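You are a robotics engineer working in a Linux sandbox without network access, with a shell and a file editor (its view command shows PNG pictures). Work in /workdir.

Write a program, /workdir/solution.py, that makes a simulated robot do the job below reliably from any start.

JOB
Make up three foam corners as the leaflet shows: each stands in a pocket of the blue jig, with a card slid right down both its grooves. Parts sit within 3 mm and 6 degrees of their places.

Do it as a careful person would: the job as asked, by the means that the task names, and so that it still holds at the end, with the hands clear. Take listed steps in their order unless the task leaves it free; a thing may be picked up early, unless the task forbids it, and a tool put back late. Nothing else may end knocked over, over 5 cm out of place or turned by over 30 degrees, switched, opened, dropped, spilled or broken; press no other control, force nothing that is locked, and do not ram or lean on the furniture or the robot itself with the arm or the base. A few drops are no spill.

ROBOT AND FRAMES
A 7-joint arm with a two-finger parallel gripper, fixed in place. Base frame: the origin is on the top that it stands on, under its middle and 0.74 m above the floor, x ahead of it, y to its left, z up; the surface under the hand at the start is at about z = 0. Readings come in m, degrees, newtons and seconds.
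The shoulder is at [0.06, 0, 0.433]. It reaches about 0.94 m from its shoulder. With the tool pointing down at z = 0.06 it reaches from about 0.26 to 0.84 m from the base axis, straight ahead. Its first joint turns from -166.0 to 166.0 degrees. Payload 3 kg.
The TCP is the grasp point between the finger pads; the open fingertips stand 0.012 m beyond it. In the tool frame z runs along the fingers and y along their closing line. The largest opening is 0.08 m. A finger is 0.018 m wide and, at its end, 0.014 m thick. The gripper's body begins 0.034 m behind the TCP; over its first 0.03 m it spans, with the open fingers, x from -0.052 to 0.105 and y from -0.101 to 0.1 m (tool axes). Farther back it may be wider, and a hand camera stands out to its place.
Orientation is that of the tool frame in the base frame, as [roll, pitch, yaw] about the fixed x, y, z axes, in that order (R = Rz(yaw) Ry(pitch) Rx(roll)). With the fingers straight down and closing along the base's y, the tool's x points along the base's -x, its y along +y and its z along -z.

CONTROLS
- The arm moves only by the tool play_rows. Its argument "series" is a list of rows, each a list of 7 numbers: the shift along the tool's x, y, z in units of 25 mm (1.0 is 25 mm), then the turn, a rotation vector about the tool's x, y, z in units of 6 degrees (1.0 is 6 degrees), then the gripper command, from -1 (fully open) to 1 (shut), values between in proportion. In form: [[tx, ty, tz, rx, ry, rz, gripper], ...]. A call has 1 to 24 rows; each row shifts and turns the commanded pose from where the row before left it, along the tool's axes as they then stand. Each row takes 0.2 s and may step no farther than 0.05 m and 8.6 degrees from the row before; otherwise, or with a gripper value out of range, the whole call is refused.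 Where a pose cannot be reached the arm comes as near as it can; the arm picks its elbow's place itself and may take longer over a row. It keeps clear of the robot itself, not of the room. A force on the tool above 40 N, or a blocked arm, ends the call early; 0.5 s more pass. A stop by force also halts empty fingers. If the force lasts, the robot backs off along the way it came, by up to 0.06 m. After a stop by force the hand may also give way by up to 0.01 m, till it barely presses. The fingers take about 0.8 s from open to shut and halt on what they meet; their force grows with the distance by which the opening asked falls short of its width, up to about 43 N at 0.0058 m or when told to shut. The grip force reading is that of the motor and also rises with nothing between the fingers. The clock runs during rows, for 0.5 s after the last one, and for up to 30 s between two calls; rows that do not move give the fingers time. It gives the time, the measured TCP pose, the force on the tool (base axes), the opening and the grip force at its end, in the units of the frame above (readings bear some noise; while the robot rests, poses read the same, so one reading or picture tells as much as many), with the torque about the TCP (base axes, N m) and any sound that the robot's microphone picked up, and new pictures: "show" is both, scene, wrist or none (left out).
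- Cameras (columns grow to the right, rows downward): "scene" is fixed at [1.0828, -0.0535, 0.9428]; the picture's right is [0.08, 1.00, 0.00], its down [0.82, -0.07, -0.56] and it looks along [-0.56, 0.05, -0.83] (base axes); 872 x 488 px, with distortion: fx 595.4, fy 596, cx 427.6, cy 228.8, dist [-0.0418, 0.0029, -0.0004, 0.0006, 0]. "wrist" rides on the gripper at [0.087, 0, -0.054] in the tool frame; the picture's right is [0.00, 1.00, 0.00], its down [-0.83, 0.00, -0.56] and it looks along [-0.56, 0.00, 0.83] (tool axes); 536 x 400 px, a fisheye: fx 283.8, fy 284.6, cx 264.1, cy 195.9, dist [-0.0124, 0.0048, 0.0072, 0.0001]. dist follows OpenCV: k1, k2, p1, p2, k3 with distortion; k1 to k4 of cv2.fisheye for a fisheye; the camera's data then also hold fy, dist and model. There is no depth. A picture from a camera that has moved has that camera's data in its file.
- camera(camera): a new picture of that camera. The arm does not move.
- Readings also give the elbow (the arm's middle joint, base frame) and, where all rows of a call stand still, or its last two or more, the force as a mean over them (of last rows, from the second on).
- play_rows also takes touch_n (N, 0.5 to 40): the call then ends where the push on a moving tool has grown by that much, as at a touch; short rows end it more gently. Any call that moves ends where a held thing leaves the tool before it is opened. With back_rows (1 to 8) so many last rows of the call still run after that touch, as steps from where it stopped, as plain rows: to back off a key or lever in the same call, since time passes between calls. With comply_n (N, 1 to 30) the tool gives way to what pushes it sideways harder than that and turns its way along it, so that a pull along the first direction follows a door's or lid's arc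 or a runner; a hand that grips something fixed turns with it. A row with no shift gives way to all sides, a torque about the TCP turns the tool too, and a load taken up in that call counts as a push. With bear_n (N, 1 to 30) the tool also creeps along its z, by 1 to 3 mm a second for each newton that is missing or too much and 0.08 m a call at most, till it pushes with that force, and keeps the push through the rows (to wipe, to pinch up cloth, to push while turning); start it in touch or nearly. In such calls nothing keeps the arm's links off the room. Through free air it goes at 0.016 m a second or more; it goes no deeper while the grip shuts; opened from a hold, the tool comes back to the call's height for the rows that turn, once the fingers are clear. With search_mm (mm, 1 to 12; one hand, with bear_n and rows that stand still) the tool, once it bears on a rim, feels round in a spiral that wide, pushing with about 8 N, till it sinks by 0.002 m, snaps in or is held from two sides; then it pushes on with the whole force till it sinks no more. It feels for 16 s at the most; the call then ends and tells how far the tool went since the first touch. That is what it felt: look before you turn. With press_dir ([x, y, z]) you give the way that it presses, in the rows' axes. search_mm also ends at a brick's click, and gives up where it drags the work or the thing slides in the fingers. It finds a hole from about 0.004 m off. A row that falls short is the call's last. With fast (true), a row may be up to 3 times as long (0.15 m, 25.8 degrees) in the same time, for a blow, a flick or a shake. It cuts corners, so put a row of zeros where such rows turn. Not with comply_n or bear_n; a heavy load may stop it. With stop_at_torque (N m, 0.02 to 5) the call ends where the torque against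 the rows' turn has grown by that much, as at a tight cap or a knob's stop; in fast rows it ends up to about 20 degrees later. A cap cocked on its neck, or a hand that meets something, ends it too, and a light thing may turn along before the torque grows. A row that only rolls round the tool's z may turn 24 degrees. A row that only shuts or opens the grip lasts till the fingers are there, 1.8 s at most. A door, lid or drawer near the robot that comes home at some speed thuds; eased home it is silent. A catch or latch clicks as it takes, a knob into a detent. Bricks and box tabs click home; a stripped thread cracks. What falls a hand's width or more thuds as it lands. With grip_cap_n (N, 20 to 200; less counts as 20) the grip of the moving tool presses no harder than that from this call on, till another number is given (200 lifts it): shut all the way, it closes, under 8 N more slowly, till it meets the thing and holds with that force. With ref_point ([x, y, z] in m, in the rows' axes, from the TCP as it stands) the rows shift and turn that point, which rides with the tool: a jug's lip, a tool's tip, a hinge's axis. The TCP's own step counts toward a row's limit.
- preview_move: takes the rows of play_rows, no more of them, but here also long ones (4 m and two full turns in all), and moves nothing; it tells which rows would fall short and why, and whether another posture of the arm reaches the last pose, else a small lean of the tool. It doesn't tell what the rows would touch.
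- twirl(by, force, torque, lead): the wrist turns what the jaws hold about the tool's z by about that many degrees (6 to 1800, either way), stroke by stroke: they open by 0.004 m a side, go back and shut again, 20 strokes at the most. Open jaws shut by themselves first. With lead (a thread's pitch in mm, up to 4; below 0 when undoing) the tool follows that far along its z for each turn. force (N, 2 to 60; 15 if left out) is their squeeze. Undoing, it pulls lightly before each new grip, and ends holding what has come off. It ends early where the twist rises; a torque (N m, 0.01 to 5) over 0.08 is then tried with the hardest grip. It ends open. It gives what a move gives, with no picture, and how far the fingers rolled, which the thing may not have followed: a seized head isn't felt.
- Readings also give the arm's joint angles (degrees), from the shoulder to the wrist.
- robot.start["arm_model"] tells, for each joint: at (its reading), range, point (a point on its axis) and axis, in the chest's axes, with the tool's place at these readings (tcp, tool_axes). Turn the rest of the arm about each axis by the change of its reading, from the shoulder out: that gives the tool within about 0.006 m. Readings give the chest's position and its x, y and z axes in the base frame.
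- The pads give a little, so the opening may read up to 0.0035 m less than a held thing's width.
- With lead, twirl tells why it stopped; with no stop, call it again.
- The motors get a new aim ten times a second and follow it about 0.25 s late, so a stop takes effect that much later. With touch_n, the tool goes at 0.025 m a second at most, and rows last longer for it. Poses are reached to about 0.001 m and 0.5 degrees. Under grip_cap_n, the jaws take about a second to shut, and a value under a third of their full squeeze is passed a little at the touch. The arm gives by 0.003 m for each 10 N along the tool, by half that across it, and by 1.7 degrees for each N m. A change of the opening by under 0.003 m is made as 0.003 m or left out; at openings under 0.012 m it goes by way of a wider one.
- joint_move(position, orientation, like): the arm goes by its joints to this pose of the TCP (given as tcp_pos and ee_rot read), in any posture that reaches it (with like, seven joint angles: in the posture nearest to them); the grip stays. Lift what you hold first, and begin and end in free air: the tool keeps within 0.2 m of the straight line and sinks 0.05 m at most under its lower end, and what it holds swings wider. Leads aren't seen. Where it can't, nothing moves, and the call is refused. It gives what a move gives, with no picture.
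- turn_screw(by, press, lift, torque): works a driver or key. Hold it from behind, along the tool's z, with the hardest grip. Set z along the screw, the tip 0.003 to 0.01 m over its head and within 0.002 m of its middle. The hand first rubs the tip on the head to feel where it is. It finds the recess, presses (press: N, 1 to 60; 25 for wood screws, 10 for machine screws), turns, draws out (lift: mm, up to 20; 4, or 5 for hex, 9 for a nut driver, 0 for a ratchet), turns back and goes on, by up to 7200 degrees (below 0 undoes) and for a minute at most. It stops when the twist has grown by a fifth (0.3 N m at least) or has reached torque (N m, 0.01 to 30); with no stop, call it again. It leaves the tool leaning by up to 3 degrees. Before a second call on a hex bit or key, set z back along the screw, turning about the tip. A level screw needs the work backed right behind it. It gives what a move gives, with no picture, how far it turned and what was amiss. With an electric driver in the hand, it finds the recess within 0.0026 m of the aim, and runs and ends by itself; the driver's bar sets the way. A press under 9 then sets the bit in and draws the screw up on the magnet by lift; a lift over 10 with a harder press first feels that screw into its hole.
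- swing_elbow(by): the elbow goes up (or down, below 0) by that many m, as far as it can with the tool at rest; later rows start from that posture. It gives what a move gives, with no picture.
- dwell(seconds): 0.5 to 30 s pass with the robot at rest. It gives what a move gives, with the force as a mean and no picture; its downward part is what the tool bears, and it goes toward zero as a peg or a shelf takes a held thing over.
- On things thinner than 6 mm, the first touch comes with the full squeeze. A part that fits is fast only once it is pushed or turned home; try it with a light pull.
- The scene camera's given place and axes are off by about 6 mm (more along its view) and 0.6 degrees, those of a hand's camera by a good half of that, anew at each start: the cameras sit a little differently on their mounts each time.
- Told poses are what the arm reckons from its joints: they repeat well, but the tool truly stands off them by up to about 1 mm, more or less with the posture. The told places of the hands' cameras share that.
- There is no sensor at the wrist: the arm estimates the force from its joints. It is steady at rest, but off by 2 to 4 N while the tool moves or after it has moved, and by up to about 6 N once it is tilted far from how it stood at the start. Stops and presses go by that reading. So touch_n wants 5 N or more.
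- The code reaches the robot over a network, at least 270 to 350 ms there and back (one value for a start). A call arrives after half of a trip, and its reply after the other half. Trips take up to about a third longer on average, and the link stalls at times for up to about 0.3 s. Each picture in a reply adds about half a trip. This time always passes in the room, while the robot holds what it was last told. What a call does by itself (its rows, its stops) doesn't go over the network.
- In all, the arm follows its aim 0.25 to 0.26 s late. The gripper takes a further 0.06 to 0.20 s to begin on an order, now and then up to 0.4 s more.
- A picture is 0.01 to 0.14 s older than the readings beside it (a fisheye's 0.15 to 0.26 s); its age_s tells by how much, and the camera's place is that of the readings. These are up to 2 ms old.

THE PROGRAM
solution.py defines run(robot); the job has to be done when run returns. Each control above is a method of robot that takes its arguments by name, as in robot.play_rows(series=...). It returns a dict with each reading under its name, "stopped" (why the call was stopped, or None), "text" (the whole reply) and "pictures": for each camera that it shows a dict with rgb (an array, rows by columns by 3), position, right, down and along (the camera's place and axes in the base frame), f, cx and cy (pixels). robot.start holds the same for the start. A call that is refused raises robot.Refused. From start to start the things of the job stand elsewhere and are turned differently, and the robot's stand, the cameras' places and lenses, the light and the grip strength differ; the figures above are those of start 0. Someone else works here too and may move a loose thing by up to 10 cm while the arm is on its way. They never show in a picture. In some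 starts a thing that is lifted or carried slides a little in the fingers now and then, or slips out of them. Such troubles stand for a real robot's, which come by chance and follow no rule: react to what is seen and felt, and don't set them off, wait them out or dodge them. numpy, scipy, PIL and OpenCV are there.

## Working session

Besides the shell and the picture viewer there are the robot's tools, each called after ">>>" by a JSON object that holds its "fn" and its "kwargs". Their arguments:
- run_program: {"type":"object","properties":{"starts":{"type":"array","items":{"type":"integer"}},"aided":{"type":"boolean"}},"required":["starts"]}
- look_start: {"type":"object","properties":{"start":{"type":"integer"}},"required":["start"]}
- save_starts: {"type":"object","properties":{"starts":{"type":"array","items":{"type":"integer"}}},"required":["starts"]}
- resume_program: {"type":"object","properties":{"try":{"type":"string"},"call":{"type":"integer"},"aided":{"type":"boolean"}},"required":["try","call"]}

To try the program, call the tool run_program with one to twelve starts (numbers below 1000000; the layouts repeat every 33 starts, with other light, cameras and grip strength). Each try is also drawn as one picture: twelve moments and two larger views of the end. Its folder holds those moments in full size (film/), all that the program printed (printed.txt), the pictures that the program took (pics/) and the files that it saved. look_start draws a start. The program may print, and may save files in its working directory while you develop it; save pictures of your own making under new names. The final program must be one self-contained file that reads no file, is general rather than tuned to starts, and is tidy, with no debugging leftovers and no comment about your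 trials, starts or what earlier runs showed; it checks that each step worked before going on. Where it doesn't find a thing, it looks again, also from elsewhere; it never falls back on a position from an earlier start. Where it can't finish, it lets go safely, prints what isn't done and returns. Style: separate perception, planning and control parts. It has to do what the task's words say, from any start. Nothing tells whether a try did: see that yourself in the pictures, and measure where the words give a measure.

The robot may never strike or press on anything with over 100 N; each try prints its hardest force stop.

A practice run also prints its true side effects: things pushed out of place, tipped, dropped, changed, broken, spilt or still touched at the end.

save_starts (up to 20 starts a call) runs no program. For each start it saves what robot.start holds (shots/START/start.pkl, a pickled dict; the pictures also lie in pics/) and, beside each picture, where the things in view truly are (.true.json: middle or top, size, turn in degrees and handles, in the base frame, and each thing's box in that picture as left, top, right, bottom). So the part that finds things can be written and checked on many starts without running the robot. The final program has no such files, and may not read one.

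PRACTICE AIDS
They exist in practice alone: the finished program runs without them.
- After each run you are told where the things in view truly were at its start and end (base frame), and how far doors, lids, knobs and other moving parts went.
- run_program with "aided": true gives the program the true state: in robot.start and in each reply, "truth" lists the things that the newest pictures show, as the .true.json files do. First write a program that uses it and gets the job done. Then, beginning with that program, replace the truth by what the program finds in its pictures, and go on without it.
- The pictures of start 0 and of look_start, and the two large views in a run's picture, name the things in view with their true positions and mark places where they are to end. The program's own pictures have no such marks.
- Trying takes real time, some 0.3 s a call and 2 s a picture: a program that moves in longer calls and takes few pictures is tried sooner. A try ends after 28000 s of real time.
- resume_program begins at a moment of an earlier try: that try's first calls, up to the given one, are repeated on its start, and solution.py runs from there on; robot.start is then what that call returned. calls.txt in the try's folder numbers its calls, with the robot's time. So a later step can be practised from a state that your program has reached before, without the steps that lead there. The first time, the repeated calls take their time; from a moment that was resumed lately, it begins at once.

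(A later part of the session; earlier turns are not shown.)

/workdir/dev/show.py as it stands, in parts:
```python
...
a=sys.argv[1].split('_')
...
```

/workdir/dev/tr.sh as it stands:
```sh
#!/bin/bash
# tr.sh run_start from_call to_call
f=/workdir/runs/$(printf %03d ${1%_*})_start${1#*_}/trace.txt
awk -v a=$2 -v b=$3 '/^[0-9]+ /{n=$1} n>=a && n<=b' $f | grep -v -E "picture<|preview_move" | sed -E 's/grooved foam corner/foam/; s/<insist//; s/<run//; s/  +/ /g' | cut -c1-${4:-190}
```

>>> {"fn": "run_program", "kwargs": {"starts": [8,20,9,18], "aided": true}}

```text
start 8: the program ran to its end; ended at 1362 s after 596 calls; force stops 0; side effects: none; picture: runs/056_start8/film.png
truly, at the start (base frame, m): corner jig middle [0.549, -0.054, 0.015], turned -134.0 degrees; grooved foam corner middle [0.759, -0.392, 0.056], turned 123.0 degrees; kraft facing card middle [0.438, 0.127, 0.047], turned 140.0 degrees; kraft facing card middle [0.401, 0.082, 0.047], turned 140.0 degrees; grooved foam corner middle [0.699, -0.282, 0.056], turned -149.0 degrees; kraft facing card middle [0.367, 0.043, 0.047], turned 140.0 degrees; kraft facing card middle [0.372, 0.178, 0.047], turned 140.0 degrees; grooved foam corner middle [0.882, -0.252, 0.057], turned -95.0 degrees; kraft facing card middle [0.337, 0.136, 0.047], turned 140.0 degrees; kraft facing card middle [0.301, 0.094, 0.047], turned 140.0 degrees; card stand middle [0.37, 0.11, 0.012], turned 140.0 degrees; corner leaflet middle [0.317, -0.32, 0.133], turned 127.0 degrees
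truly, at the end (base frame, m): corner jig middle [0.55, -0.055, 0.015], turned -134.0 degrees; grooved foam corner middle [0.545, -0.056, 0.064], turned -134.0 degrees; kraft facing card middle [0.633, 0.002, 0.073], turned 46.0 degrees; kraft facing card middle [0.476, -0.112, 0.073], turned -45.0 degrees; grooved foam corner middle [0.625, 0.026, 0.064], turned -134.0 degrees; kraft facing card middle [0.554, -0.031, 0.073], turned -44.0 degrees; kraft facing card middle [0.633, 0.051, 0.073], turned 136.0 degrees; grooved foam corner middle [0.467, -0.136, 0.064], turned -135.0 degrees; kraft facing card middle [0.555, -0.08, 0.073], turned 46.0 degrees; kraft facing card middle [0.476, -0.16, 0.073], turned 45.0 degrees; card stand middle [0.37, 0.111, 0.012], turned 139.0 degrees
72 Setback DROP card [539. 106. 225.]
72 Setback: the held thing left the tool (injected).
82 Done card v3/22 0.92 [511. 176.   1.] t89 n2 
82 Done nudge22 L0 [542. 147.   9.] > [466. 221.] 29 1s
97 Done card v3/25 0.93 [455. 255.   1.] t90 n1 
97 Done nudge22 L0 [469. 215.   9.] > [438. 305.] 0 1s
113 Done card v3/28 0.90 [428. 338.   1.] t89 n1 
114 Done scoop lean 56 slant 0
158 Setback: the card doesn't go into its slot.
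255 Setback DROP card [460.  74. 225.]
255 Setback: the held thing left the tool (injected).
265 Done card v3/49 0.85 [425.  87.  25.] t89 n1 
265 Done None 10s
265 Done make_room False [385. 128.]
265 Done restock False
297 Done card v3/56 0.82 [424.  87.  26.] t89 n2 
297 Done None 10s
297 Done make_room False [385. 128.]
297 Done restock False
372 Done card v3/75 0.84 [459. 130.  25.] t89 n1 
372 Done nudge0 L0 [412. 151.  15.] > [467.  93.] 0 3s
398 Done card v3/78 0.84 [515.  77.  25.] t90 n2 
398 Done nudge0 L0 [566. 116.  15.] > [543.  83.] 0 2s
412 Done card v3/85 0.84 [486.  64.  25.] t89 n1 
412 Done nudge0 L0 [516. 129.  15.] > [493.  96.] 0 1s
424 Done card v3/88 0.83 [485.  64.  25.] t89 n1 
424 Done nudge0 L0 [470. 109.  15.] > [519.  75.] 0 8s
441 Done card v3/91 0.89 [510.  42.  25.] t89 n1 
441 Done None 2s
441 Done make_room False [503. 103.]
441 Done restock False
473 Done card v3/99 0.82 [510.  43.  26.] t91 n2 
473 Done None 7s
481 Done make_room True [404. 204.]
487 Done card v3/102 0.84 [411. 144.  25.] t90 n2 
487 Done nudge0 L0 [380. 180.  15.] > [408. 152.] 0 3s
502 Done card v3/105 0.88 [439. 107.   6.] t91 n11 
502 Done nudge0 L0 [414. 149.  15.] > [442. 121.] 0 1s
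515 Done card v3/108 0.92 [456.  90.   1.] t91 n1 
515 Done nudge0 L0 [411.  45.   9.] > [524. 158.] 0 1s
529 Done card v3/111 0.88 [563. 196.   1.] t91 n3 
530 Done scoop lean 46 slant 0
550 Done restock True
594 Done: three corners are made up.

start 20: the program ran to its end; ended at 1144 s after 502 calls; force stops 0; side effects: none; picture: runs/056_start20/film.png
truly, at the start (base frame, m): corner jig middle [0.448, 0.305, 0.015], turned 144.0 degrees; grooved foam corner middle [0.858, 0.225, 0.056], turned -176.0 degrees; kraft facing card middle [0.217, 0.344, 0.047], turned 180.0 degrees; kraft facing card middle [0.217, 0.285, 0.047], turned 180.0 degrees; grooved foam corner middle [0.732, 0.227, 0.056], turned -88.0 degrees; kraft facing card middle [0.217, 0.234, 0.047], turned 180.0 degrees; kraft facing card middle [0.133, 0.34, 0.047], turned 180.0 degrees; grooved foam corner middle [0.779, 0.422, 0.055], turned 50.0 degrees; kraft facing card middle [0.133, 0.285, 0.047], turned 180.0 degrees; kraft facing card middle [0.133, 0.23, 0.047], turned 180.0 degrees; card stand middle [0.175, 0.287, 0.012], turned 180.0 degrees
truly, at the end (base frame, m): corner jig middle [0.448, 0.305, 0.015], turned 144.0 degrees; grooved foam corner middle [0.448, 0.309, 0.064], turned 143.0 degrees; kraft facing card middle [0.517, 0.23, 0.073], turned 143.0 degrees; kraft facing card middle [0.425, 0.296, 0.073], turned 143.0 degrees; grooved foam corner middle [0.539, 0.243, 0.064], turned 143.0 degrees; kraft facing card middle [0.473, 0.304, 0.073], turned 54.0 degrees; kraft facing card middle [0.565, 0.238, 0.073], turned -127.0 degrees; grooved foam corner middle [0.358, 0.377, 0.064], turned 143.0 degrees; kraft facing card middle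 [0.384, 0.372, 0.073], turned 53.0 degrees; kraft facing card middle [0.336, 0.364, 0.073], turned 144.0 degrees; card stand middle [0.175, 0.288, 0.012], turned -180.0 degrees
77 Setback DROP card [230. 340. 225.]
77 Setback: the held thing left the tool (injected).
89 Done card v3/22 0.90 [112. 379.   6.] t88 n14 
89 Done nudge0 L0 [174. 371.  15.] > [ 94. 371.] 0 3s
109 Done card v3/25 0.90 [ 54. 399.   2.] t90 n3 
109 Done nudge22 L15 [ 39. 363.  11.] > [114. 487.] 41 1s
124 Done card v3/28 0.91 [110. 474.   1.] t90 n2 
124 Done nudge22 L0 [ 78. 447.   9.] > [106. 476.] 9 1s
139 Done card v3/31 0.91 [137. 493.   1.] t91 n2 
140 Done scoop lean 61 slant 0
160 Done restock True
245 Setback DROP card [131. 372. 225.]
245 Setback: the held thing left the tool (injected).
257 Done card v3/53 0.89 [133. 338.  24.] t91 n1 
257 Done None 1s
257 Done make_room False [173. 347.]
257 Done restock False
311 Done card v3/67 0.83 [132. 372.  25.] t90 n1 
311 Done nudge0 L0 [180. 362.  29.] > [ 90. 359.] 0 2s
325 Done card v3/70 0.90 [ 83. 381.   6.] t89 n9 
325 Done nudge0 L0 [132. 403.  15.] > [ 82. 401.] 0 2s
342 Done card v3/73 0.85 [ 55. 376.   1.] t90 n1 
342 Done None 1s
342 Done make_room False [171. 381.]
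342 Done restock False
376 Done card v3/80 0.89 [ 55. 376.   1.] t90 n1 
376 Done nudge0 L15 [ 65. 322.  11.] > [ 55. 376.] 0 1s
395 Done card v3/83 0.90 [ 46. 423.   1.] t88 n2 
395 Done nudge22 L15 [ 56. 369.  11.] > [ 35. 443.] 20 1s
412 Done card v3/86 0.88 [ 43. 436.   1.] t91 n1 
412 Done nudge22 L0 [ 52. 379.   9.] > [ 34. 438.] 15 1s
428 Done card v3/89 0.89 [ 42. 489.   1.] t91 n1 
429 Done scoop lean 56 slant 0
451 Done restock True
500 Done: three corners are made up.

start 9: the program ran to its end; ended at 2642 s after 1281 calls; force stops 1, the hardest at 40 N; side effects: none; picture: runs/056_start9/film.png
truly, at the start (base frame, m): corner jig middle [0.387, 0.333, 0.015], turned 92.0 degrees; grooved foam corner middle [0.784, 0.264, 0.056], turned 168.0 degrees; kraft facing card middle [0.167, 0.394, 0.047], turned 180.0 degrees; kraft facing card middle [0.167, 0.335, 0.047], turned 180.0 degrees; grooved foam corner middle [0.663, 0.301, 0.056], turned -104.0 degrees; kraft facing card middle [0.167, 0.284, 0.047], turned 180.0 degrees; kraft facing card middle [0.083, 0.39, 0.047], turned 180.0 degrees; grooved foam corner middle [0.8, 0.471, 0.054], turned -18.0 degrees; kraft facing card middle [0.083, 0.335, 0.047], turned 180.0 degrees; kraft facing card middle [0.083, 0.28, 0.047], turned 180.0 degrees; card stand middle [0.125, 0.337, 0.012], turned 180.0 degrees; corner leaflet middle [0.397, 0.002, 0.133], turned 175.0 degrees; corner board middle [0.741, 0.341, 0.003], turned 164.0 degrees
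truly, at the end (base frame, m): corner jig middle [0.387, 0.333, 0.015], turned 92.0 degrees; grooved foam corner middle [0.39, 0.337, 0.064], turned 92.0 degrees; kraft facing card middle [0.369, 0.233, 0.073], turned 91.0 degrees; kraft facing card middle [0.404, 0.2, 0.073], turned 1.0 degrees; grooved foam corner middle [0.393, 0.223, 0.064], turned 91.0 degrees; kraft facing card middle [0.366, 0.346, 0.073], turned 92.0 degrees; kraft facing card middle [0.168, 0.386, 0.031], turned 69.0 degrees; grooved foam corner middle [0.387, 0.449, 0.064], turned 92.0 degrees; kraft facing card middle [0.662, 0.254, 0.007], turned 177.0 degrees; kraft facing card middle [0.402, 0.313, 0.073], turned 2.0 degrees; card stand middle [0.126, 0.332, 0.012], turned 180.0 degrees
.] t89 n27 
103 Done None 5s
103 Done make_room False [125. 337.]
103 Done restock False
161 Done card v3/39 0.86 [154. 368.  18.] t90 n27 
161 Done None 5s
161 Done make_room False [125. 336.]
161 Done restock False
172 Setback DROP card [127. 388. 225.]
172 Setback: the held thing left the tool (injected).
183 Done card v3/44 0.87 [154. 401.  17.] t91 n27 
184 Done SIDE
184 Done scoop lean 33 slant 90
210 Done card v3/48 0.84 [ 83. 363.  25.] t90 n2 
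210 Done nudge0 L0 [131. 390.  15.] > [ 41. 391.] 0 5s
226 Done card v3/51 0.88 [ 12. 351.   4.] t92 n5 
226 Done None 2s
226 Done make_room False [118. 371.]
226 Done restock False
257 Done card v3/58 0.89 [ 12. 351.   4.] t92 n6 
257 Done None 2s
257 Done make_room False [118. 370.]
257 Done restock False
337 Done card v3/77 0.88 [ 12. 350.   4.] t92 n6 
337 Done nudge0 L0 [ 64. 350.  15.] > [ 24. 350.] 0 0s
354 Done card v3/80 0.86 [ -7. 348.   1.] t89 n1 
354 Done nudge0 L0 [  2. 291.   9.] > [ -6. 345.] 0 1s
376 Done card v3/83 0.92 [-14. 395.   0.] t89 n1 
376 Done nudge22 L0 [ -5. 338.   9.] > [-27. 486.] 0 1s
393 Done card v3/86 0.92 [-21. 446.   1.] t91 n2 
393 Done nudge22 L0 [-13. 389.   9.] > [-33. 490.] 27 1s
407 Done card v3/89 0.92 [-14. 537.   1.] t89 n2 
408 Done scoop lean 46 slant 0
452 Setback: the card doesn't go into its slot.
915 Done card v4/122 0.89 [155. 394.  29.] t90 n87 
917 Done SIDE
917 Done scoop lean 3 slant 90
956 Done card v3/132 0.93 [167. 393.  26.] t90 n90 [([167, 393, 31], 90), ([662, 254, 7], 90)]
958 Done SIDE
958 Done scoop lean 0 slant 90
1000 Done card v3/142 0.86 [166. 391.  30.] t90 n87 
1002 Done SIDE
1002 Done scoop lean 3 slant 90
1044 Done card v3/152 0.92 [167. 390.  30.] t90 n88 
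1046 Done SIDE
1046 Done scoop lean 2 slant 90
1072 Done card v3/156 0.77 [167. 390.  28.] t91 n88 
1074 Done SIDE
1074 Done scoop lean 2 slant 90
1100 Done card v3/160 0.91 [166. 389.  28.] t90 n87 
1102 Done SIDE
1102 Done scoop lean 3 slant 90
1144 Done card v3/170 0.65 [202. 330.  84.] t25 n66 [([169, 388, 31], 90), ([662, 254, 7], 90)]
1147 Done card v4/171 0.82 [167. 387.  30.] t90 n89 
1149 Done SIDE
1149 Done scoop lean 1 slant 90
1183 Done card v6/178 0.94 [169. 386.  28.] t90 n90 
1185 Done SIDE
1185 Done scoop lean 0 slant 90
1242 Done card v3/194 0.90 [662. 254.   6.] t91 n1 
1242 Done None 24s
1242 Done make_room False [125. 331.]
1242 Done None 23s
1273 Done restock False
1273 Setback: no card is left in the stand.
1279 Not done: the corner in pocket 3 isn't made up.

start 18: the program ran to its end; ended at 1231 s after 575 calls; force stops 1, the hardest at 40 N; side effects: none; picture: runs/056_start18/film.png
truly, at the start (base frame, m): corner jig middle [0.494, -0.123, 0.015], turned -96.0 degrees; grooved foam corner middle [0.721, -0.422, 0.056], turned 137.0 degrees; kraft facing card middle [0.326, 0.09, 0.047], turned 135.0 degrees; kraft facing card middle [0.285, 0.049, 0.047], turned 135.0 degrees; grooved foam corner middle [0.636, -0.328, 0.056], turned -135.0 degrees; kraft facing card middle [0.248, 0.012, 0.047], turned 135.0 degrees; kraft facing card middle [0.264, 0.147, 0.047], turned 135.0 degrees; grooved foam corner middle [0.77, -0.29, 0.056], turned 46.0 degrees; kraft facing card middle [0.225, 0.108, 0.047], turned 135.0 degrees; kraft facing card middle [0.186, 0.069, 0.047], turned 135.0 degrees; card stand middle [0.256, 0.079, 0.012], turned 135.0 degrees
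truly, at the end (base frame, m): corner jig middle [0.494, -0.123, 0.015], turned -96.0 degrees; grooved foam corner middle [0.478, -0.237, 0.064], turned -97.0 degrees; kraft facing card middle [0.525, -0.027, 0.073], turned 84.0 degrees; kraft facing card middle [0.481, -0.102, 0.073], turned -6.0 degrees; grooved foam corner middle [0.502, -0.014, 0.064], turned -96.0 degrees; kraft facing card middle [0.5, -0.251, 0.073], turned 84.0 degrees; kraft facing card middle [0.47, -0.212, 0.073], turned 173.0 degrees; grooved foam corner middle [0.49, -0.126, 0.064], turned -96.0 degrees; kraft facing card middle [0.494, 0.011, 0.073], turned -6.0 degrees; kraft facing card middle [0.513, -0.139, 0.073], turned 84.0 degrees; card stand middle [0.255, 0.079, 0.012], turned 135.0 degrees
76 Setback DROP card [380. 173. 225.]
76 Setback: the held thing left the tool (injected).
88 Done card v3/22 0.86 [397. 130.  18.] t90 n27 
88 Done None 0s
88 Done make_room False [334. 159.]
88 Done restock False
147 Done card v3/36 0.87 [420. 153.  18.] t90 n27 
147 Done None 3s
147 Done make_room False [357. 183.]
147 Done restock False
158 Setback DROP card [435.  38. 225.]
158 Setback: the held thing left the tool (injected).
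167 Done card v3/41 0.88 [385.  58.   5.] t88 n4 
167 Done nudge0 L0 [341.  80.  15.] > [368.  51.] 0 0s
183 Done card v3/44 0.90 [401.  49.   5.] t88 n6 
183 Done None 0s
183 Done make_room False [359. 178.]
183 Done restock False
192 Setback: the card has slid in the fingers.
219 Done card v3/51 0.90 [401.  49.   5.] t92 n6 
219 Done None 0s
219 Done make_room False [359. 178.]
219 Done restock False
252 Done card v3/58 0.88 [401.  49.   4.] t92 n6 
252 Done None 0s
252 Done make_room False [359. 178.]
252 Done restock False
309 Done card v3/72 0.89 [402.  49.   5.] t92 n6 
309 Done None 0s
318 Done make_room True [260. 277.]
331 Done card v3/75 0.91 [401.  49.   1.] t91 n3 
331 Done nudge0 L0 [384. -12.   9.] > [424. 128.] 0 1s
348 Done card v3/78 0.92 [439. 181.   1.] t89 n2 
349 Done scoop lean 61 slant 0
369 Done restock True
401 Done card v3/87 0.84 [322. 248.  19.] t90 n27 
401 Done nudge0 L0 [276. 290.  15.] > [335. 236.] 0 0s
416 Done card v3/90 0.88 [370. 201.   2.] t88 n4 
416 Done nudge0 L0 [322. 177.   9.] > [360. 217.] 0 2s
432 Done card v3/93 0.90 [400. 220.   1.] t90 n3 
433 Done SIDE
433 Done scoop lean 53 slant 90
493 Done card v3/109 0.83 [329. 285.  31.] t90 n87 
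494 Done scoop lean 35 slant 55
514 Done restock True
573 Done: three corners are made up.
```

```bash
cd /workdir; dev/tr.sh 56_9 408 475 150; echo; dev/tr.sh 56_9 476 915 120 | awk '{print $2, $3, $4}' | sed 's/[0-9.-]//g' | sort | uniq -c | sort -rn | head -12
```

```text
Done scoop lean 46 slant 0
409 964s open<scoop_card<try_scoop n2 p[-64.6 480.2 209.7] r[-179.9, -4.0, -152.7] w28.0 F[1.2, 1.5, -0.8] q[108 14 -3 137 10 29 69] stops so far: 1, 
410 970s move<travel<scoop_card n24 p[ 1.2 588. 92. ] r[133.6, -1.5, -18.2] w28.0 F[0.3, 0.1, -0.2] q[ 82 68 14 64 1 94 -68] stops so far: 1, the hard
411 971s move<travel<scoop_card n2 p[ 0.8 587.9 26. ] r[133.6, -1.5, -18.2] w28.0 F[0.0, 0.6, -0.2] q[ 83 78 14 54 0 93 -69] stops so far: 1, the hard
412 973s feel<scoop_card<try_scoop n8 p[ -4.5 565.8 4.5] r[133.6, -1.5, -18.2] w28.0 F[0.4, 1.1, -2.3] q[ 82 76 14 63 0 87 -69] stops so far: 1, the h
413 978s move<scoop_card<try_scoop n20 p[-11.1 549.1 52. ] r[133.7, -1.5, -18.3] w28.0 F[0.2, 0.5, -1.2] q[ 80 65 16 76 0 84 -68] stops so far: 1, the
414 980s pinch<take<pinch_card n2 p[-11.7 549. 53.4] r[133.3, -1.5, -18.2] w1.0 F[-0.1, -1.1, 1.7] q[ 81 66 16 76 0 84 -68] stops so far: 1, the harde
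415 981s move<scoop_card<try_scoop n3 p[ -6.4 565.4 69.7] r[133.6, -1.5, -18.2] w1.0 F[0.8, -0.3, -2.2] q[ 81 66 16 72 0 88 -68] stops so far: 1, the 
416 983s move<scoop_card<try_scoop n5 p[ -6.6 565.6 177.5] r[133.7, -1.5, -18.3] w1.0 F[-0.2, 1.0, -2.4] q[ 79 53 17 79 2 94 -67] stops so far: 1, the
417 986s move<travel<return_card n12 p[153.3 422.5 189.9] r[179.9, -0.2, -1.8] w1.0 F[0.6, 0.1, 0.0] q[ 62 10 14 150 -8 20 -95] stops so far: 1, the h
 VIEW 90 wrist
 locate card stand (109.9 368.4 -0.3 y178.4 t0.0) merit 0.79 moved [ 0.5 0.5 -0.3] [ 0. 0. -0.] err [-0.1 -0.6 -0.3] 0.4
 locate card stand (109.9 368.4 -0.3 y178.4 t0.0) merit 0.79 moved [ 0.5 0.5 -0.3] [ 0. 0. -0.] err [-0.1 -0.6 -0.3] 0.4
419 989s move<return_card<try_scoop n2 p[153.7 426.9 119.8] r[179.8, -0.2, -1.8] w1.0 F[-0.6, 1.4, -0.5] q[ 68 24 6 146 -14 11 -90] stops so far: 1, t
420 992s feel<return_card<try_scoop n19 p[153.4 427.6 105. ] r[179.8, -0.2, -1.8] w1.0 F[-1.0, 0.8, -0.2] q[ 70 26 5 145 -16 9 -89] STOP stopped in ro
421 993s feel<return_card<try_scoop n1 p[153.4 427.2 108.1] r[179.8, -0.2, -1.8] w1.0 F[-0.7, 1.5, -1.7] q[ 69 26 5 145 -16 9 -89] stops so far: 1, th
422 995s feel<return_card<try_scoop n13 p[153.3 427.9 105.1] r[179.8, -0.2, -1.8] w1.0 F[1.0, 0.3, -0.3] q[ 70 26 5 145 -16 9 -88] STOP stopped in row
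423 996s move<return_card<try_scoop n1 p[154. 426.2 110.4] r[-179.7, 0.0, -1.3] w1.0 F[0.2, 0.8, -2.2] q[ 68 25 6 146 -16 9 -89] stops so far: 1, the 
 VIEW 91 wrist
 held card moved [ 8.4 5.3 -1.5] [0. 0. 0.] err [ 9.3 4.3 -2.6] -0.3
425 998s move<return_card<try_scoop n1 p[144.9 417.2 111.6] r[-179.7, 0.0, -1.3] w1.0 F[0.7, 2.6, 0.0] q[ 70 24 6 148 -16 8 -88] stops so far: 1, the 
426 1000s feel<return_card<try_scoop n11 p[144.8 417.1 102.5] r[-179.7, 0.0, -1.3] w1.0 F[0.3, 0.5, 1.6] q[ 70 26 5 147 -17 7 -88] STOP stopped in row
427 1001s feel<return_card<try_scoop n1 p[144.8 417.5 105.6] r[-179.7, 0.0, -1.8] w1.0 F[1.0, 0.2, -2.4] q[ 70 26 5 148 -16 7 -87] stops so far: 1, th
428 1003s feel<return_card<try_scoop n8 p[145.5 417.1 102.5] r[-179.7, 0.0, -1.8] w1.0 F[-0.2, 0.2, 0.9] q[ 70 26 4 147 -17 7 -87] STOP stopped in row
429 1004s move<return_card<try_scoop n1 p[144.5 417.6 111.4] r[179.8, -0.2, -1.8] w1.0 F[-0.1, 0.8, -2.5] q[ 70 24 5 148 -16 9 -87] stops so far: 1, t
430 1006s feel<return_card<try_scoop n11 p[144.8 417.8 102.3] r[179.8, -0.2, -1.8] w1.0 F[-0.5, 0.6, -0.5] q[ 71 26 4 147 -17 8 -86] STOP stopped in r
431 1007s feel<return_card<try_scoop n1 p[144.6 417.6 105.1] r[179.8, -0.2, -1.8] w1.0 F[-0.6, -0.2, -1.8] q[ 70 26 5 147 -17 8 -87] stops so far: 1, 
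432 1009s feel<return_card<try_scoop n8 p[145.4 418.1 102.5] r[179.6, 0.2, -1.4] w1.0 F[1.2, 0.2, 0.0] q[ 69 26 6 147 -17 8 -87] STOP stopped in row 5
433 1010s move<return_card<try_scoop n1 p[144.1 415.9 111.6] r[-179.7, -0.1, -1.9] w1.0 F[0.4, 0.2, -2.3] q[ 70 24 6 148 -17 8 -87] stops so far: 1, t
434 1012s feel<return_card<try_scoop n11 p[144. 416.1 102.5] r[-179.7, -0.1, -1.9] w1.0 F[0.3, 0.2, -0.2] q[ 70 26 4 147 -18 7 -86] STOP stopped in ro
435 1014s feel<return_card<try_scoop n1 p[144.1 416.3 105.4] r[-179.7, -0.1, -1.9] w1.0 F[0.7, 0.8, -2.0] q[ 70 26 5 148 -18 7 -86] stops so far: 1, t
436 1015s feel<return_card<try_scoop n8 p[144.3 416.2 102.5] r[-179.8, -0.1, -1.9] w1.0 F[1.0, -0.4, 1.0] q[ 70 26 5 147 -18 7 -86] STOP stopped in ro
437 1016s move<return_card<try_scoop n1 p[144.7 417.8 111.7] r[-179.8, -0.1, -1.3] w1.0 F[0.7, 0.3, -1.9] q[ 69 24 6 148 -18 8 -87] stops so far: 1, t
438 1018s feel<return_card<try_scoop n11 p[144.4 417.9 105. ] r[179.9, -0.1, -1.4] w1.0 F[1.3, 1.1, -0.7] q[ 70 26 5 147 -18 8 -86] STOP stopped in ro
439 1019s feel<return_card<try_scoop n1 p[144.7 418. 108. ] r[179.9, -0.1, -1.4] w1.0 F[0.2, 0.7, -1.9] q[ 69 25 6 147 -18 8 -86] stops so far: 1, the
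440 1021s feel<return_card<try_scoop n9 p[144.6 418.4 104.9] r[179.9, -0.1, -1.4] w1.0 F[1.6, -0.9, -1.0] q[ 69 26 5 147 -18 8 -86] STOP stopped in ro
441 1022s move<return_card<try_scoop n1 p[144.7 415.3 111.6] r[-180.0, -0.1, -1.4] w1.0 F[-1.2, 1.2, -1.9] q[ 69 24 6 148 -18 8 -86] stops so far: 1, 
442 1024s feel<return_card<try_scoop n11 p[144.9 416.3 102.4] r[179.9, -0.1, -1.5] w1.0 F[0.4, 0.1, 0.3] q[ 70 26 5 147 -19 7 -86] STOP stopped in row
443 1025s feel<return_card<try_scoop n1 p[145. 415.5 105.2] r[179.9, -0.1, -1.4] w1.0 F[1.1, 1.8, -0.1] q[ 69 26 5 147 -19 8 -86] stops so far: 1, the
444 1027s feel<return_card<try_scoop n8 p[145.3 416.3 102.2] r[179.9, -0.1, -1.5] w1.0 F[0.8, 1.3, 0.7] q[ 69 26 5 147 -19 7 -86] STOP stopped in row 
445 1028s move<return_card<try_scoop n1 p[145.1 418.7 111.8] r[-179.6, 0.1, -1.5] w1.0 F[0.3, 1.9, -1.5] q[ 68 25 7 148 -18 8 -86] stops so far: 1, th
446 1030s feel<return_card<try_scoop n11 p[144.8 418.9 105.2] r[-179.9, 0.5, -2.0] w1.0 F[0.0, 0.6, 0.8] q[ 68 26 7 147 -18 8 -86] STOP stopped in row
447 1031s feel<return_card<try_scoop n1 p[144.6 418.5 108. ] r[-179.9, 0.5, -2.0] w1.0 F[0.4, 0.6, -1.6] q[ 67 25 7 147 -18 8 -86] stops so far: 1, th
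448 1033s feel<return_card<try_scoop n9 p[144.5 419.1 104.9] r[179.9, -0.1, -1.5] w1.0 F[-0.8, 1.7, -0.1] q[ 69 26 6 147 -19 8 -85] STOP stopped in ro
449 1034s move<return_card<try_scoop n1 p[144.6 414.5 111.8] r[-180.0, -0.1, -1.6] w1.0 F[1.0, 1.7, -0.8] q[ 68 24 6 148 -19 8 -86] stops so far: 1, t
450 1036s feel<return_card<try_scoop n11 p[144.2 415.2 102.5] r[-180.0, -0.1, -1.6] w1.0 F[-1.7, 2.1, 1.1] q[ 69 26 5 147 -20 7 -85] STOP stopped in r
451 1037s feel<return_card<try_scoop n1 p[145.1 413.9 105.5] r[179.9, -0.1, -1.6] w1.0 F[-0.2, 0.7, -2.4] q[ 69 25 6 148 -20 8 -85] stops so far: 1, t
452 1039s feel<return_card<try_scoop n8 p[144.8 415. 102.4] r[179.9, -0.1, -1.6] w1.0 F[-0.4, -0.6, -0.5] q[ 69 26 5 147 -20 7 -85] STOP stopped in ro
Setback: the card doesn't go into its slot.
453 1041s move<withdraw n4 p[145.2 414.3 142.1] r[-180.0, -0.1, -1.6] w1.0 F[0.4, 1.3, -2.7] q[ 64 18 11 150 -17 13 -88] stops so far: 1, the hardest 
454 1042s move<travel<withdraw n4 p[144.9 413.9 224.6] r[-179.7, 0.2, -2.0] w1.0 F[0.3, 1.5, -1.2] q[ 56 3 22 152 -2 25 -98] stops so far: 1, the hard
455 1044s move<travel<return_card n5 p[153.3 421.5 196.9] r[-179.8, 0.2, -2.0] w1.0 F[0.2, 0.4, -0.8] q[ 56 9 20 150 -8 21 -95] stops so far: 1, the h
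 VIEW 92 wrist
 locate card stand (107.5 359.6 -0.2 y178.1 t0.0) merit 0.78 moved [ 2.1 8.8 -0.2] [ 0. 0. -0.2] err [-0.5 -0.4 -0.2] 0.1
 locate card stand (107.5 359.6 -0.2 y178.1 t0.0) merit 0.78 moved [ 2.1 8.8 -0.2] [ 0. 0. -0.2] err [-0.5 -0.4 -0.2] 0.1
457 1047s move<return_card<empty_hand n2 p[151.9 417.7 127.4] r[-179.9, 0.2, -2.0] w1.0 F[0.1, 0.6, -1.8] q[ 62 22 11 148 -21 11 -85] stops so far: 1,
458 1051s feel<return_card<empty_hand n19 p[152.2 418.8 104.9] r[-180.0, 0.2, -2.0] w1.0 F[1.7, 0.5, 0.4] q[ 65 26 8 146 -23 8 -83] STOP stopped in ro
459 1052s feel<return_card<empty_hand n1 p[151.1 418.4 107.8] r[-179.9, 0.2, -2.0] w1.0 F[0.2, 0.3, -1.6] q[ 64 26 8 147 -23 9 -83] stops so far: 1, t
460 1054s feel<return_card<empty_hand n9 p[151.7 418.5 105. ] r[-180.0, 0.2, -2.0] w1.0 F[-0.5, 1.1, -0.7] q[ 65 26 8 146 -23 8 -83] STOP stopped in r
461 1054s move<return_card<empty_hand n1 p[151.5 417.8 109.8] r[-179.8, -0.3, -1.5] w1.0 F[1.2, 0.3, -1.1] q[ 65 25 8 147 -24 8 -83] stops so far: 1, 
 VIEW 93 wrist
 held card None err [-0.4 -0.1 -0.5] 0.5
463 1057s move<return_card<empty_hand n1 p[151.5 413.3 109.6] r[179.9, -0.1, -2.0] w1.0 F[-1.0, 2.2, -0.9] q[ 65 25 8 148 -24 9 -83] stops so far: 1, 
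464 1059s feel<return_card<empty_hand n11 p[151.5 413.9 101.8] r[179.7, -0.1, -1.8] w1.0 F[0.5, 0.9, -0.8] q[ 66 26 7 147 -24 8 -82] STOP stopped in r
465 1060s feel<return_card<empty_hand n1 p[151.5 413.4 105.3] r[179.8, -0.1, -1.8] w1.0 F[-1.1, 1.0, -0.8] q[ 65 26 7 147 -24 8 -82] stops so far: 1, 
466 1062s feel<return_card<empty_hand n8 p[151.4 413.3 102.2] r[179.8, -0.1, -1.8] w1.0 F[1.4, 0.3, -1.2] q[ 66 26 7 147 -25 8 -82] STOP stopped in ro
467 1063s move<return_card<empty_hand n1 p[151.6 413.6 110.2] r[179.8, -0.1, -1.8] w1.0 F[1.1, -0.1, -1.5] q[ 64 25 8 147 -24 9 -82] stops so far: 1, 
468 1065s feel<return_card<empty_hand n11 p[151. 413.8 102. ] r[-179.8, 0.1, -1.8] w1.0 F[0.0, 0.7, 0.0] q[ 65 26 7 147 -25 7 -82] STOP stopped in row
469 1066s feel<return_card<empty_hand n1 p[151.2 413.8 104.7] r[-179.8, 0.1, -1.8] w1.0 F[-0.1, 0.9, -1.3] q[ 65 26 8 147 -25 8 -82] stops so far: 1, 
470 1068s feel<return_card<empty_hand n8 p[150.8 414.1 102.1] r[-179.8, 0.1, -1.8] w1.0 F[0.5, -0.7, 0.0] q[ 65 26 7 147 -25 7 -82] STOP stopped in ro
471 1069s move<return_card<empty_hand n1 p[152. 411.9 109.6] r[179.8, -0.1, -1.9] w1.0 F[1.4, 1.5, -0.7] q[ 64 25 8 148 -25 9 -82] stops so far: 1, th
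472 1071s feel<return_card<empty_hand n11 p[151.8 412.7 102. ] r[179.8, -0.1, -1.8] w1.0 F[-1.0, 1.0, 2.0] q[ 65 26 7 147 -25 8 -82] STOP stopped in r
473 1072s feel<return_card<empty_hand n1 p[152.1 412.5 104.5] r[179.8, -0.1, -1.8] w1.0 F[-0.3, 0.7, 0.0] q[ 64 26 8 147 -25 8 -82] stops so far: 1, t
474 1073s feel<return_card<empty_hand n8 p[151. 412.5 102.2] r[179.7, -0.1, -1.8] w1.0 F[0.3, 1.1, 0.0] q[ 65 26 7 147 -25 8 -81] STOP stopped in row 
475 1074s move<return_card<empty_hand n1 p[151.8 413.9 109.5] r[-179.8, 0.2, -1.9] w1.0 F[1.3, 1.8, -1.9] q[ 63 25 9 148 -25 8 -82] stops so far: 1, t

    252 s feel<return_card<empty_hand n
     93 s move<return_card<empty_hand n
     29  wrist 
     19 card stand (
     11 the card doesn't
     11 s move<withdraw n
     11 s move<travel<withdraw n
     10 s move<travel<return_card n
     10 s move<travel<look_at n
      8 card None err
      4 s raise_elbow<travel<return_card n
      4 s feel<let_go<logged n
```

```bash
cd /workdir; dev/tr.sh 56_8 114 180 150
```

```text
Done scoop lean 56 slant 0
115 273s open<scoop_card<try_scoop n2 p[374.5 382.3 210. ] r[-179.8, -4.4, 143.6] w28.1 F[-0.3, -0.3, 0.7] q[ 57 14 -7 138 12 29 76] 
116 278s move<travel<scoop_card n24 p[482.6 356.6 156.8] r[123.9, -1.0, -71.7] w28.1 F[2.0, -1.3, -0.6] q[ 24 61 16 70 2 104 -69] 
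117 280s move<travel<scoop_card n4 p[483.4 356.4 25.5] r[124.0, -1.1, -71.7] w28.1 F[2.6, -2.8, 1.9] q[ 26 80 15 53 0 101 -71] 
118 282s feel<scoop_card<try_scoop n8 p[458.5 347.9 8. ] r[124.0, -1.1, -71.7] w28.1 F[2.2, -1.3, 0.2] q[ 27 76 13 64 2 95 -72] 
119 286s move<scoop_card<try_scoop n14 p[447.1 345.2 43.3] r[124.0, -1.1, -71.7] w28.1 F[2.1, -1.8, -0.2] q[ 26 69 14 74 2 92 -71] 
120 288s pinch<take<pinch_card n2 p[447. 345.2 43.3] r[123.9, -1.1, -71.7] w1.5 F[2.1, -1.8, 0.4] q[ 26 69 14 74 2 92 -71] 
121 289s move<scoop_card<try_scoop n3 p[466.6 351.6 57.7] r[124.0, -1.1, -71.7] w1.5 F[2.0, -0.5, 1.3] q[ 26 70 14 68 2 97 -71] 
122 291s move<scoop_card<try_scoop n5 p[466.2 351.5 178.2] r[124.1, -1.1, -71.7] w1.5 F[2.2, -2.3, 0.1] q[ 23 55 16 78 4 102 -69] 
123 294s move<travel<return_card n14 p[435.7 125. 189.5] r[-179.8, 0.2, -40.7] w1.5 F[0.5, -1.2, -0.8] q[ 2 6 15 157 -4 17 -118] 
 VIEW 29 wrist
 locate card stand (369.1 110.9 -0.3 y139.6 t0.0) merit 0.80 moved [ 0.2 -0.3 -0.3] [-0. 0. -0.] err [-0.9 0.9 -0.3] -0.4
 locate card stand (369.1 110.9 -0.3 y139.6 t0.0) merit 0.80 moved [ 0.2 -0.3 -0.3] [-0. 0. -0.] err [-0.9 0.9 -0.3] -0.4
125 297s move<return_card<try_scoop n2 p[439.4 129.6 119.1] r[-179.8, -0.2, -40.2] w1.5 F[1.5, 0.1, 0.5] q[ 10 21 5 153 -18 6 -108] 
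126 301s feel<return_card<try_scoop n19 p[440.5 129.7 100.7] r[-179.8, -0.2, -40.2] w1.5 F[0.6, -0.6, 0.0] q[ 12 25 3 151 -19 4 -106] STOP stopped in 
127 302s feel<return_card<try_scoop n1 p[440.5 129.9 103.9] r[-179.8, -0.2, -40.2] w1.5 F[0.7, -1.3, -0.4] q[ 12 24 3 151 -19 4 -107] 
128 303s feel<return_card<try_scoop n11 p[440. 129.8 100.9] r[-179.8, -0.2, -40.2] w1.5 F[0.9, -1.5, 0.8] q[ 12 25 3 151 -19 4 -106] STOP stopped in r
129 304s move<return_card<try_scoop n1 p[440.2 128.6 106. ] r[180.0, 0.2, -40.7] w1.5 F[1.5, -0.8, 0.2] q[ 10 24 4 152 -18 5 -107] 
 VIEW 30 wrist
 held card moved [-5.7 3.9 1.5] [0. 0. 0.] err [-1.5 6.6 1.4] 0.3
131 307s move<return_card<try_scoop n1 p[438.7 118.9 104.3] r[180.0, 0.3, -40.7] w1.5 F[-0.1, -0.1, 0.1] q[ 9 24 4 152 -19 4 -108] 
132 308s feel<return_card<try_scoop n11 p[439.1 119.4 100.8] r[180.0, 0.2, -40.7] w1.5 F[-1.0, 0.4, 0.8] q[ 10 25 4 152 -19 4 -107] STOP stopped in ro
133 309s feel<return_card<try_scoop n1 p[438.5 118.5 103.3] r[180.0, 0.2, -40.7] w1.5 F[-0.3, 0.0, 0.2] q[ 9 24 4 152 -19 4 -108] 
134 311s feel<return_card<try_scoop n11 p[438.9 119.3 100.7] r[180.0, 0.2, -40.7] w1.5 F[0.4, -0.5, -1.1] q[ 9 25 4 152 -19 4 -107] STOP stopped in ro
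135 312s move<return_card<try_scoop n1 p[438.5 118.9 104.6] r[179.8, -0.4, -40.2] w1.5 F[-0.1, -0.3, -1.3] q[ 11 24 2 152 -20 4 -107] 
136 314s feel<return_card<try_scoop n11 p[439.4 119.5 100.6] r[179.8, -0.4, -40.2] w1.5 F[0.4, -0.4, 2.3] q[ 11 25 2 152 -20 4 -106] STOP stopped in r
137 315s feel<return_card<try_scoop n1 p[438. 118.7 103.6] r[179.8, -0.4, -40.2] w1.5 F[0.0, -0.5, 1.4] q[ 11 24 2 152 -20 4 -107] 
138 317s feel<return_card<try_scoop n11 p[438.5 119.1 100.6] r[179.8, -0.5, -40.2] w1.5 F[-0.2, 0.7, 1.1] q[ 11 25 2 152 -20 4 -106] STOP stopped in r
139 318s move<return_card<try_scoop n1 p[437.8 118.3 104.4] r[180.0, 0.2, -40.2] w1.5 F[1.1, 0.6, 0.1] q[ 9 24 4 152 -20 4 -108] 
140 320s feel<return_card<try_scoop n11 p[438.5 118.9 100.6] r[180.0, 0.2, -40.2] w1.5 F[1.1, -1.1, 0.5] q[ 9 25 4 152 -20 4 -107] STOP stopped in row
141 321s feel<return_card<try_scoop n1 p[437.9 118.2 103.3] r[180.0, 0.2, -40.2] w1.5 F[1.8, -0.3, 0.4] q[ 9 24 4 152 -20 4 -107] 
142 322s feel<return_card<try_scoop n11 p[438.3 118.1 100.7] r[180.0, 0.2, -40.2] w1.5 F[0.9, -0.8, 2.0] q[ 9 25 4 152 -20 4 -107] STOP stopped in row
143 324s move<return_card<try_scoop n1 p[439.4 119.8 104.8] r[180.0, 0.2, -40.7] w1.5 F[1.0, -0.9, 1.4] q[ 9 24 4 152 -20 4 -107] 
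144 325s feel<return_card<try_scoop n11 p[439.6 120.6 100.7] r[180.0, 0.2, -40.7] w1.5 F[-0.1, -0.6, 1.3] q[ 9 25 4 152 -20 4 -106] STOP stopped in ro
145 326s feel<return_card<try_scoop n1 p[439.4 119.8 103.3] r[180.0, 0.2, -40.7] w1.5 F[0.8, -1.3, 1.0] q[ 9 24 4 152 -20 4 -107] 
146 328s feel<return_card<try_scoop n11 p[439.5 120.4 100.7] r[180.0, 0.2, -40.7] w1.5 F[1.0, -0.8, 0.6] q[ 9 25 4 152 -20 4 -106] STOP stopped in row
147 329s move<return_card<try_scoop n1 p[437.3 117.1 104.8] r[-179.7, -0.3, -40.2] w1.5 F[1.0, -1.8, -0.2] q[ 10 24 3 152 -21 4 -106] 
148 331s feel<return_card<try_scoop n11 p[437.9 117.3 100.6] r[-179.8, -0.3, -40.2] w1.5 F[1.0, -2.7, 0.3] q[ 10 25 2 152 -21 3 -106] STOP stopped in 
149 332s feel<return_card<try_scoop n1 p[437.1 117.9 103.3] r[-179.7, -0.3, -40.2] w1.5 F[1.1, -1.8, 0.2] q[ 10 24 3 152 -21 3 -106] 
150 334s feel<return_card<try_scoop n11 p[437.6 117.4 100.5] r[-179.8, -0.3, -40.2] w1.5 F[0.9, -1.1, 1.1] q[ 10 25 3 152 -21 3 -106] STOP stopped in 
151 335s move<return_card<try_scoop n1 p[439.1 120.7 104.9] r[-180.0, 0.1, -40.8] w1.5 F[1.4, -2.0, -0.5] q[ 9 24 4 152 -20 5 -106] 
152 336s feel<return_card<try_scoop n11 p[439.8 121.1 100.5] r[-180.0, 0.2, -40.7] w1.5 F[0.0, -2.1, 0.8] q[ 9 25 4 151 -21 4 -106] STOP stopped in ro
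153 338s feel<return_card<try_scoop n1 p[439.4 120.1 103.6] r[180.0, 0.2, -40.8] w1.5 F[0.7, -1.1, -1.2] q[ 8 24 4 152 -21 4 -106] 
154 339s feel<return_card<try_scoop n11 p[439.9 121. 100.4] r[-180.0, 0.2, -40.7] w1.5 F[0.3, -2.2, -0.4] q[ 9 25 4 151 -21 4 -106] STOP stopped in ro
155 340s move<return_card<try_scoop n1 p[436.5 116.3 104.2] r[180.0, 0.2, -40.2] w1.5 F[2.6, -0.7, -1.0] q[ 8 24 4 152 -21 4 -106] 
156 342s feel<return_card<try_scoop n11 p[437.1 117.2 100.9] r[180.0, 0.2, -40.2] w1.5 F[0.8, -0.8, 0.0] q[ 9 25 4 152 -22 4 -106] STOP stopped in row
157 343s feel<return_card<try_scoop n1 p[436.8 116.6 103.6] r[180.0, 0.2, -40.2] w1.5 F[2.4, -0.7, 0.2] q[ 8 24 4 152 -22 4 -106] 
158 345s feel<return_card<try_scoop n11 p[437.5 116.9 100.8] r[-180.0, 0.2, -40.3] w1.5 F[2.3, -1.3, 2.0] q[ 8 25 4 152 -22 4 -106] STOP stopped in ro
Setback: the card doesn't go into its slot.
159 346s move<withdraw n4 p[436.3 116.9 141.1] r[179.7, -0.1, -40.2] w1.5 F[0.2, 0.0, 2.1] q[ 3 16 10 155 -19 10 -109] 
160 348s move<travel<withdraw n4 p[436.3 117.3 224.6] r[179.8, -0.2, -40.3] w1.5 F[-0.5, -1.3, 0.1] q[ -4 -1 22 157 0 24 -122] 
161 350s move<travel<return_card n5 p[435.9 125.9 193.1] r[179.8, -0.2, -40.3] w1.5 F[-0.6, -1.0, 0.8] q[ -4 6 21 156 -8 18 -116] 
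162 351s raise_elbow<travel<return_card n0 p[435.8 125.7 193.2] r[179.8, -0.2, -40.3] w1.5 F[-0.3, -0.9, 0.7] q[ -4 6 21 157 -8 18 -116] out of reach,
 VIEW 31 wrist
 locate card stand (369.5 111.2 -0.1 y139.7 t0.0) merit 0.88 moved [-0.1 -0.4 -0.1] [ 0. -0. 0.1] err [-0.5 1.2 -0.1] -0.3
164 354s move<return_card<empty_hand n2 p[439.9 129.7 122.2] r[-179.9, 0.0, -40.3] w1.5 F[2.0, -1.5, -0.3] q[ 4 21 9 152 -24 8 -103] 
165 357s feel<return_card<empty_hand n19 p[440.5 129.7 100.6] r[-179.9, -0.1, -40.3] w1.5 F[0.3, -0.9, 1.1] q[ 8 25 5 150 -27 5 -101] STOP stopped in 
166 358s feel<return_card<empty_hand n1 p[440.8 129.8 103.7] r[-179.8, -0.1, -40.3] w1.5 F[-0.2, -0.6, 0.1] q[ 7 25 6 151 -26 5 -101] 
167 360s feel<return_card<empty_hand n9 p[440.4 129.8 100.4] r[-179.9, -0.1, -40.3] w1.5 F[-1.0, -1.4, 0.8] q[ 8 25 5 150 -27 5 -100] STOP stopped in 
168 361s move<return_card<empty_hand n1 p[440.6 129.8 106. ] r[-179.8, -0.1, -40.3] w1.5 F[-0.4, 0.6, -0.3] q[ 7 24 6 151 -26 5 -101] 
 VIEW 32 wrist
 held card moved [-14.7 3.6 4.3] [0. 0. 0.] err [-8.3 12.4 4.5] -0.3
170 363s move<return_card<empty_hand n1 p[446. 113.8 101.1] r[-179.8, 0.0, -40.3] w1.5 F[0.1, -0.9, 0.1] q[ 5 25 6 150 -27 5 -103] 
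171 365s feel<return_card<empty_hand n11 p[446.1 114.3 100.6] r[-179.9, 0.0, -40.3] w1.5 F[0.7, -0.9, 1.3] q[ 5 25 5 150 -27 5 -102] STOP stopped in r
172 366s feel<return_card<empty_hand n1 p[445.7 113.6 103. ] r[-179.8, -0.1, -40.3] w1.5 F[0.2, -0.8, 0.5] q[ 5 25 6 151 -27 5 -103] 
173 367s feel<return_card<empty_hand n12 p[446.1 114.3 100.6] r[-179.9, 0.0, -40.3] w1.5 F[1.4, -0.3, 1.4] q[ 5 25 5 150 -27 5 -102] STOP stopped in r
174 368s move<return_card<empty_hand n1 p[446.9 113.4 100.7] r[179.7, 0.1, -40.3] w1.5 F[0.9, -0.5, 0.7] q[ 5 25 6 150 -27 6 -103] 
175 370s feel<return_card<empty_hand n11 p[447.3 113.8 100.6] r[179.7, 0.1, -40.3] w1.5 F[0.8, -0.8, 1.0] q[ 5 25 6 150 -27 6 -103] STOP stopped in ro
176 371s feel<return_card<empty_hand n1 p[446.2 114.1 103.7] r[179.7, 0.1, -40.2] w1.5 F[1.0, -1.6, 0.1] q[ 4 25 6 150 -27 6 -103] 
177 373s feel<return_card<empty_hand n12 p[446.3 114. 100.8] r[179.7, 0.1, -40.3] w0.7 F[0.7, -1.7, 0.0] q[ 5 25 6 150 -27 6 -102] STOP stopped in row
178 374s move<return_card<empty_hand n1 p[446.3 113. 100.8] r[179.7, 0.1, -40.3] w0.7 F[0.6, -1.4, 0.2] q[ 5 25 6 150 -28 6 -102] 
179 375s feel<return_card<empty_hand n11 p[446.6 113.1 100.8] r[179.7, 0.1, -40.3] w0.7 F[1.2, -1.4, -0.2] q[ 4 25 6 150 -28 6 -102] STOP stopped in r
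180 376s feel<return_card<empty_hand n1 p[446.2 113. 104.1] r[-179.8, -0.1, -40.3] w0.7 F[1.0, 0.1, -1.0] q[ 4 25 6 151 -28 5 -102] 
```

```bash
cd /workdir; sed -n '/^def fit_held_card/,/^# ---\|^def [a-z_]*(.*\n/p' src/c_find.py | head -60; grep -n "def fit_held_card" src/*.py; python3 dev/show.py 56_9 "[90,91,93]" 3 1.1 None; cp tmp/a.png tmp/b.png; python3 dev/show.py 56_8 "[29,30,32]" 3 1.1 None; python3 -c "
import cv2,numpy as np
cv2.imwrite('/workdir/tmp/a.png',np.vstack([cv2.imread('/workdir/tmp/b.png'),cv2.imread('/workdir/tmp/a.png')]))"
```

```text
def fit_held_card(view, card):
    """A held card's pose, shifted so that its corners lie where the picture shows them; None if it doesn't show."""
    tip, heel = card_tip(view, card), card_heel(view, card)
    if tip is None:
        return None

    def misses(shift, heel):
        shown = view.project(transform(card, np.array([CARD_TIP, CARD_HEEL]) + shift * MM))
        sliding = [shift[2], 2.5] if heel is None else [shift[2] / 6, shown[1, 1] - heel[1]]
        return np.r_[(shown[0] - tip) / 0.4, shift[:2] / [1.5, 3], sliding]

    fits = [least_squares(misses, np.zeros(3), args=[pixel]) for pixel in (None, heel)]
    return card @ make_pose(min(fits, key=lambda fit: fit.cost).x * MM)


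def groove_shows(view, foam, groove):
    """Whether a view looks at the open side of a groove."""
    return transform(inverse(foam @ GROOVES[groove]), view.eye)[1] < -0.03


def card_stands_proud(view, foam, groove):
    """How far the card in a groove stands above its place; None if no card shows there."""
    heights = np.arange(60, 170) * MM
    points = np.array([[[x * MM, MM, z] for z in heights] for x in (-8, -4, 0, 4, 8)])
    pixels = view.project(transform(foam @ GROOVES[groove], points))
    kraft = np.median(view.sample(view.colour("dull kraft"), pixels) * view.frames(pixels), axis=0) > 0.5
    if kraft[:15].mean() < 0.6:
        return None
    return heights[8 + np.convolve(kraft[8:], np.ones(3))[2:].argmin()] - MM / 2 - CARD_HEIGHT

src/c_find.py:245:def fit_held_card(view, card):
```

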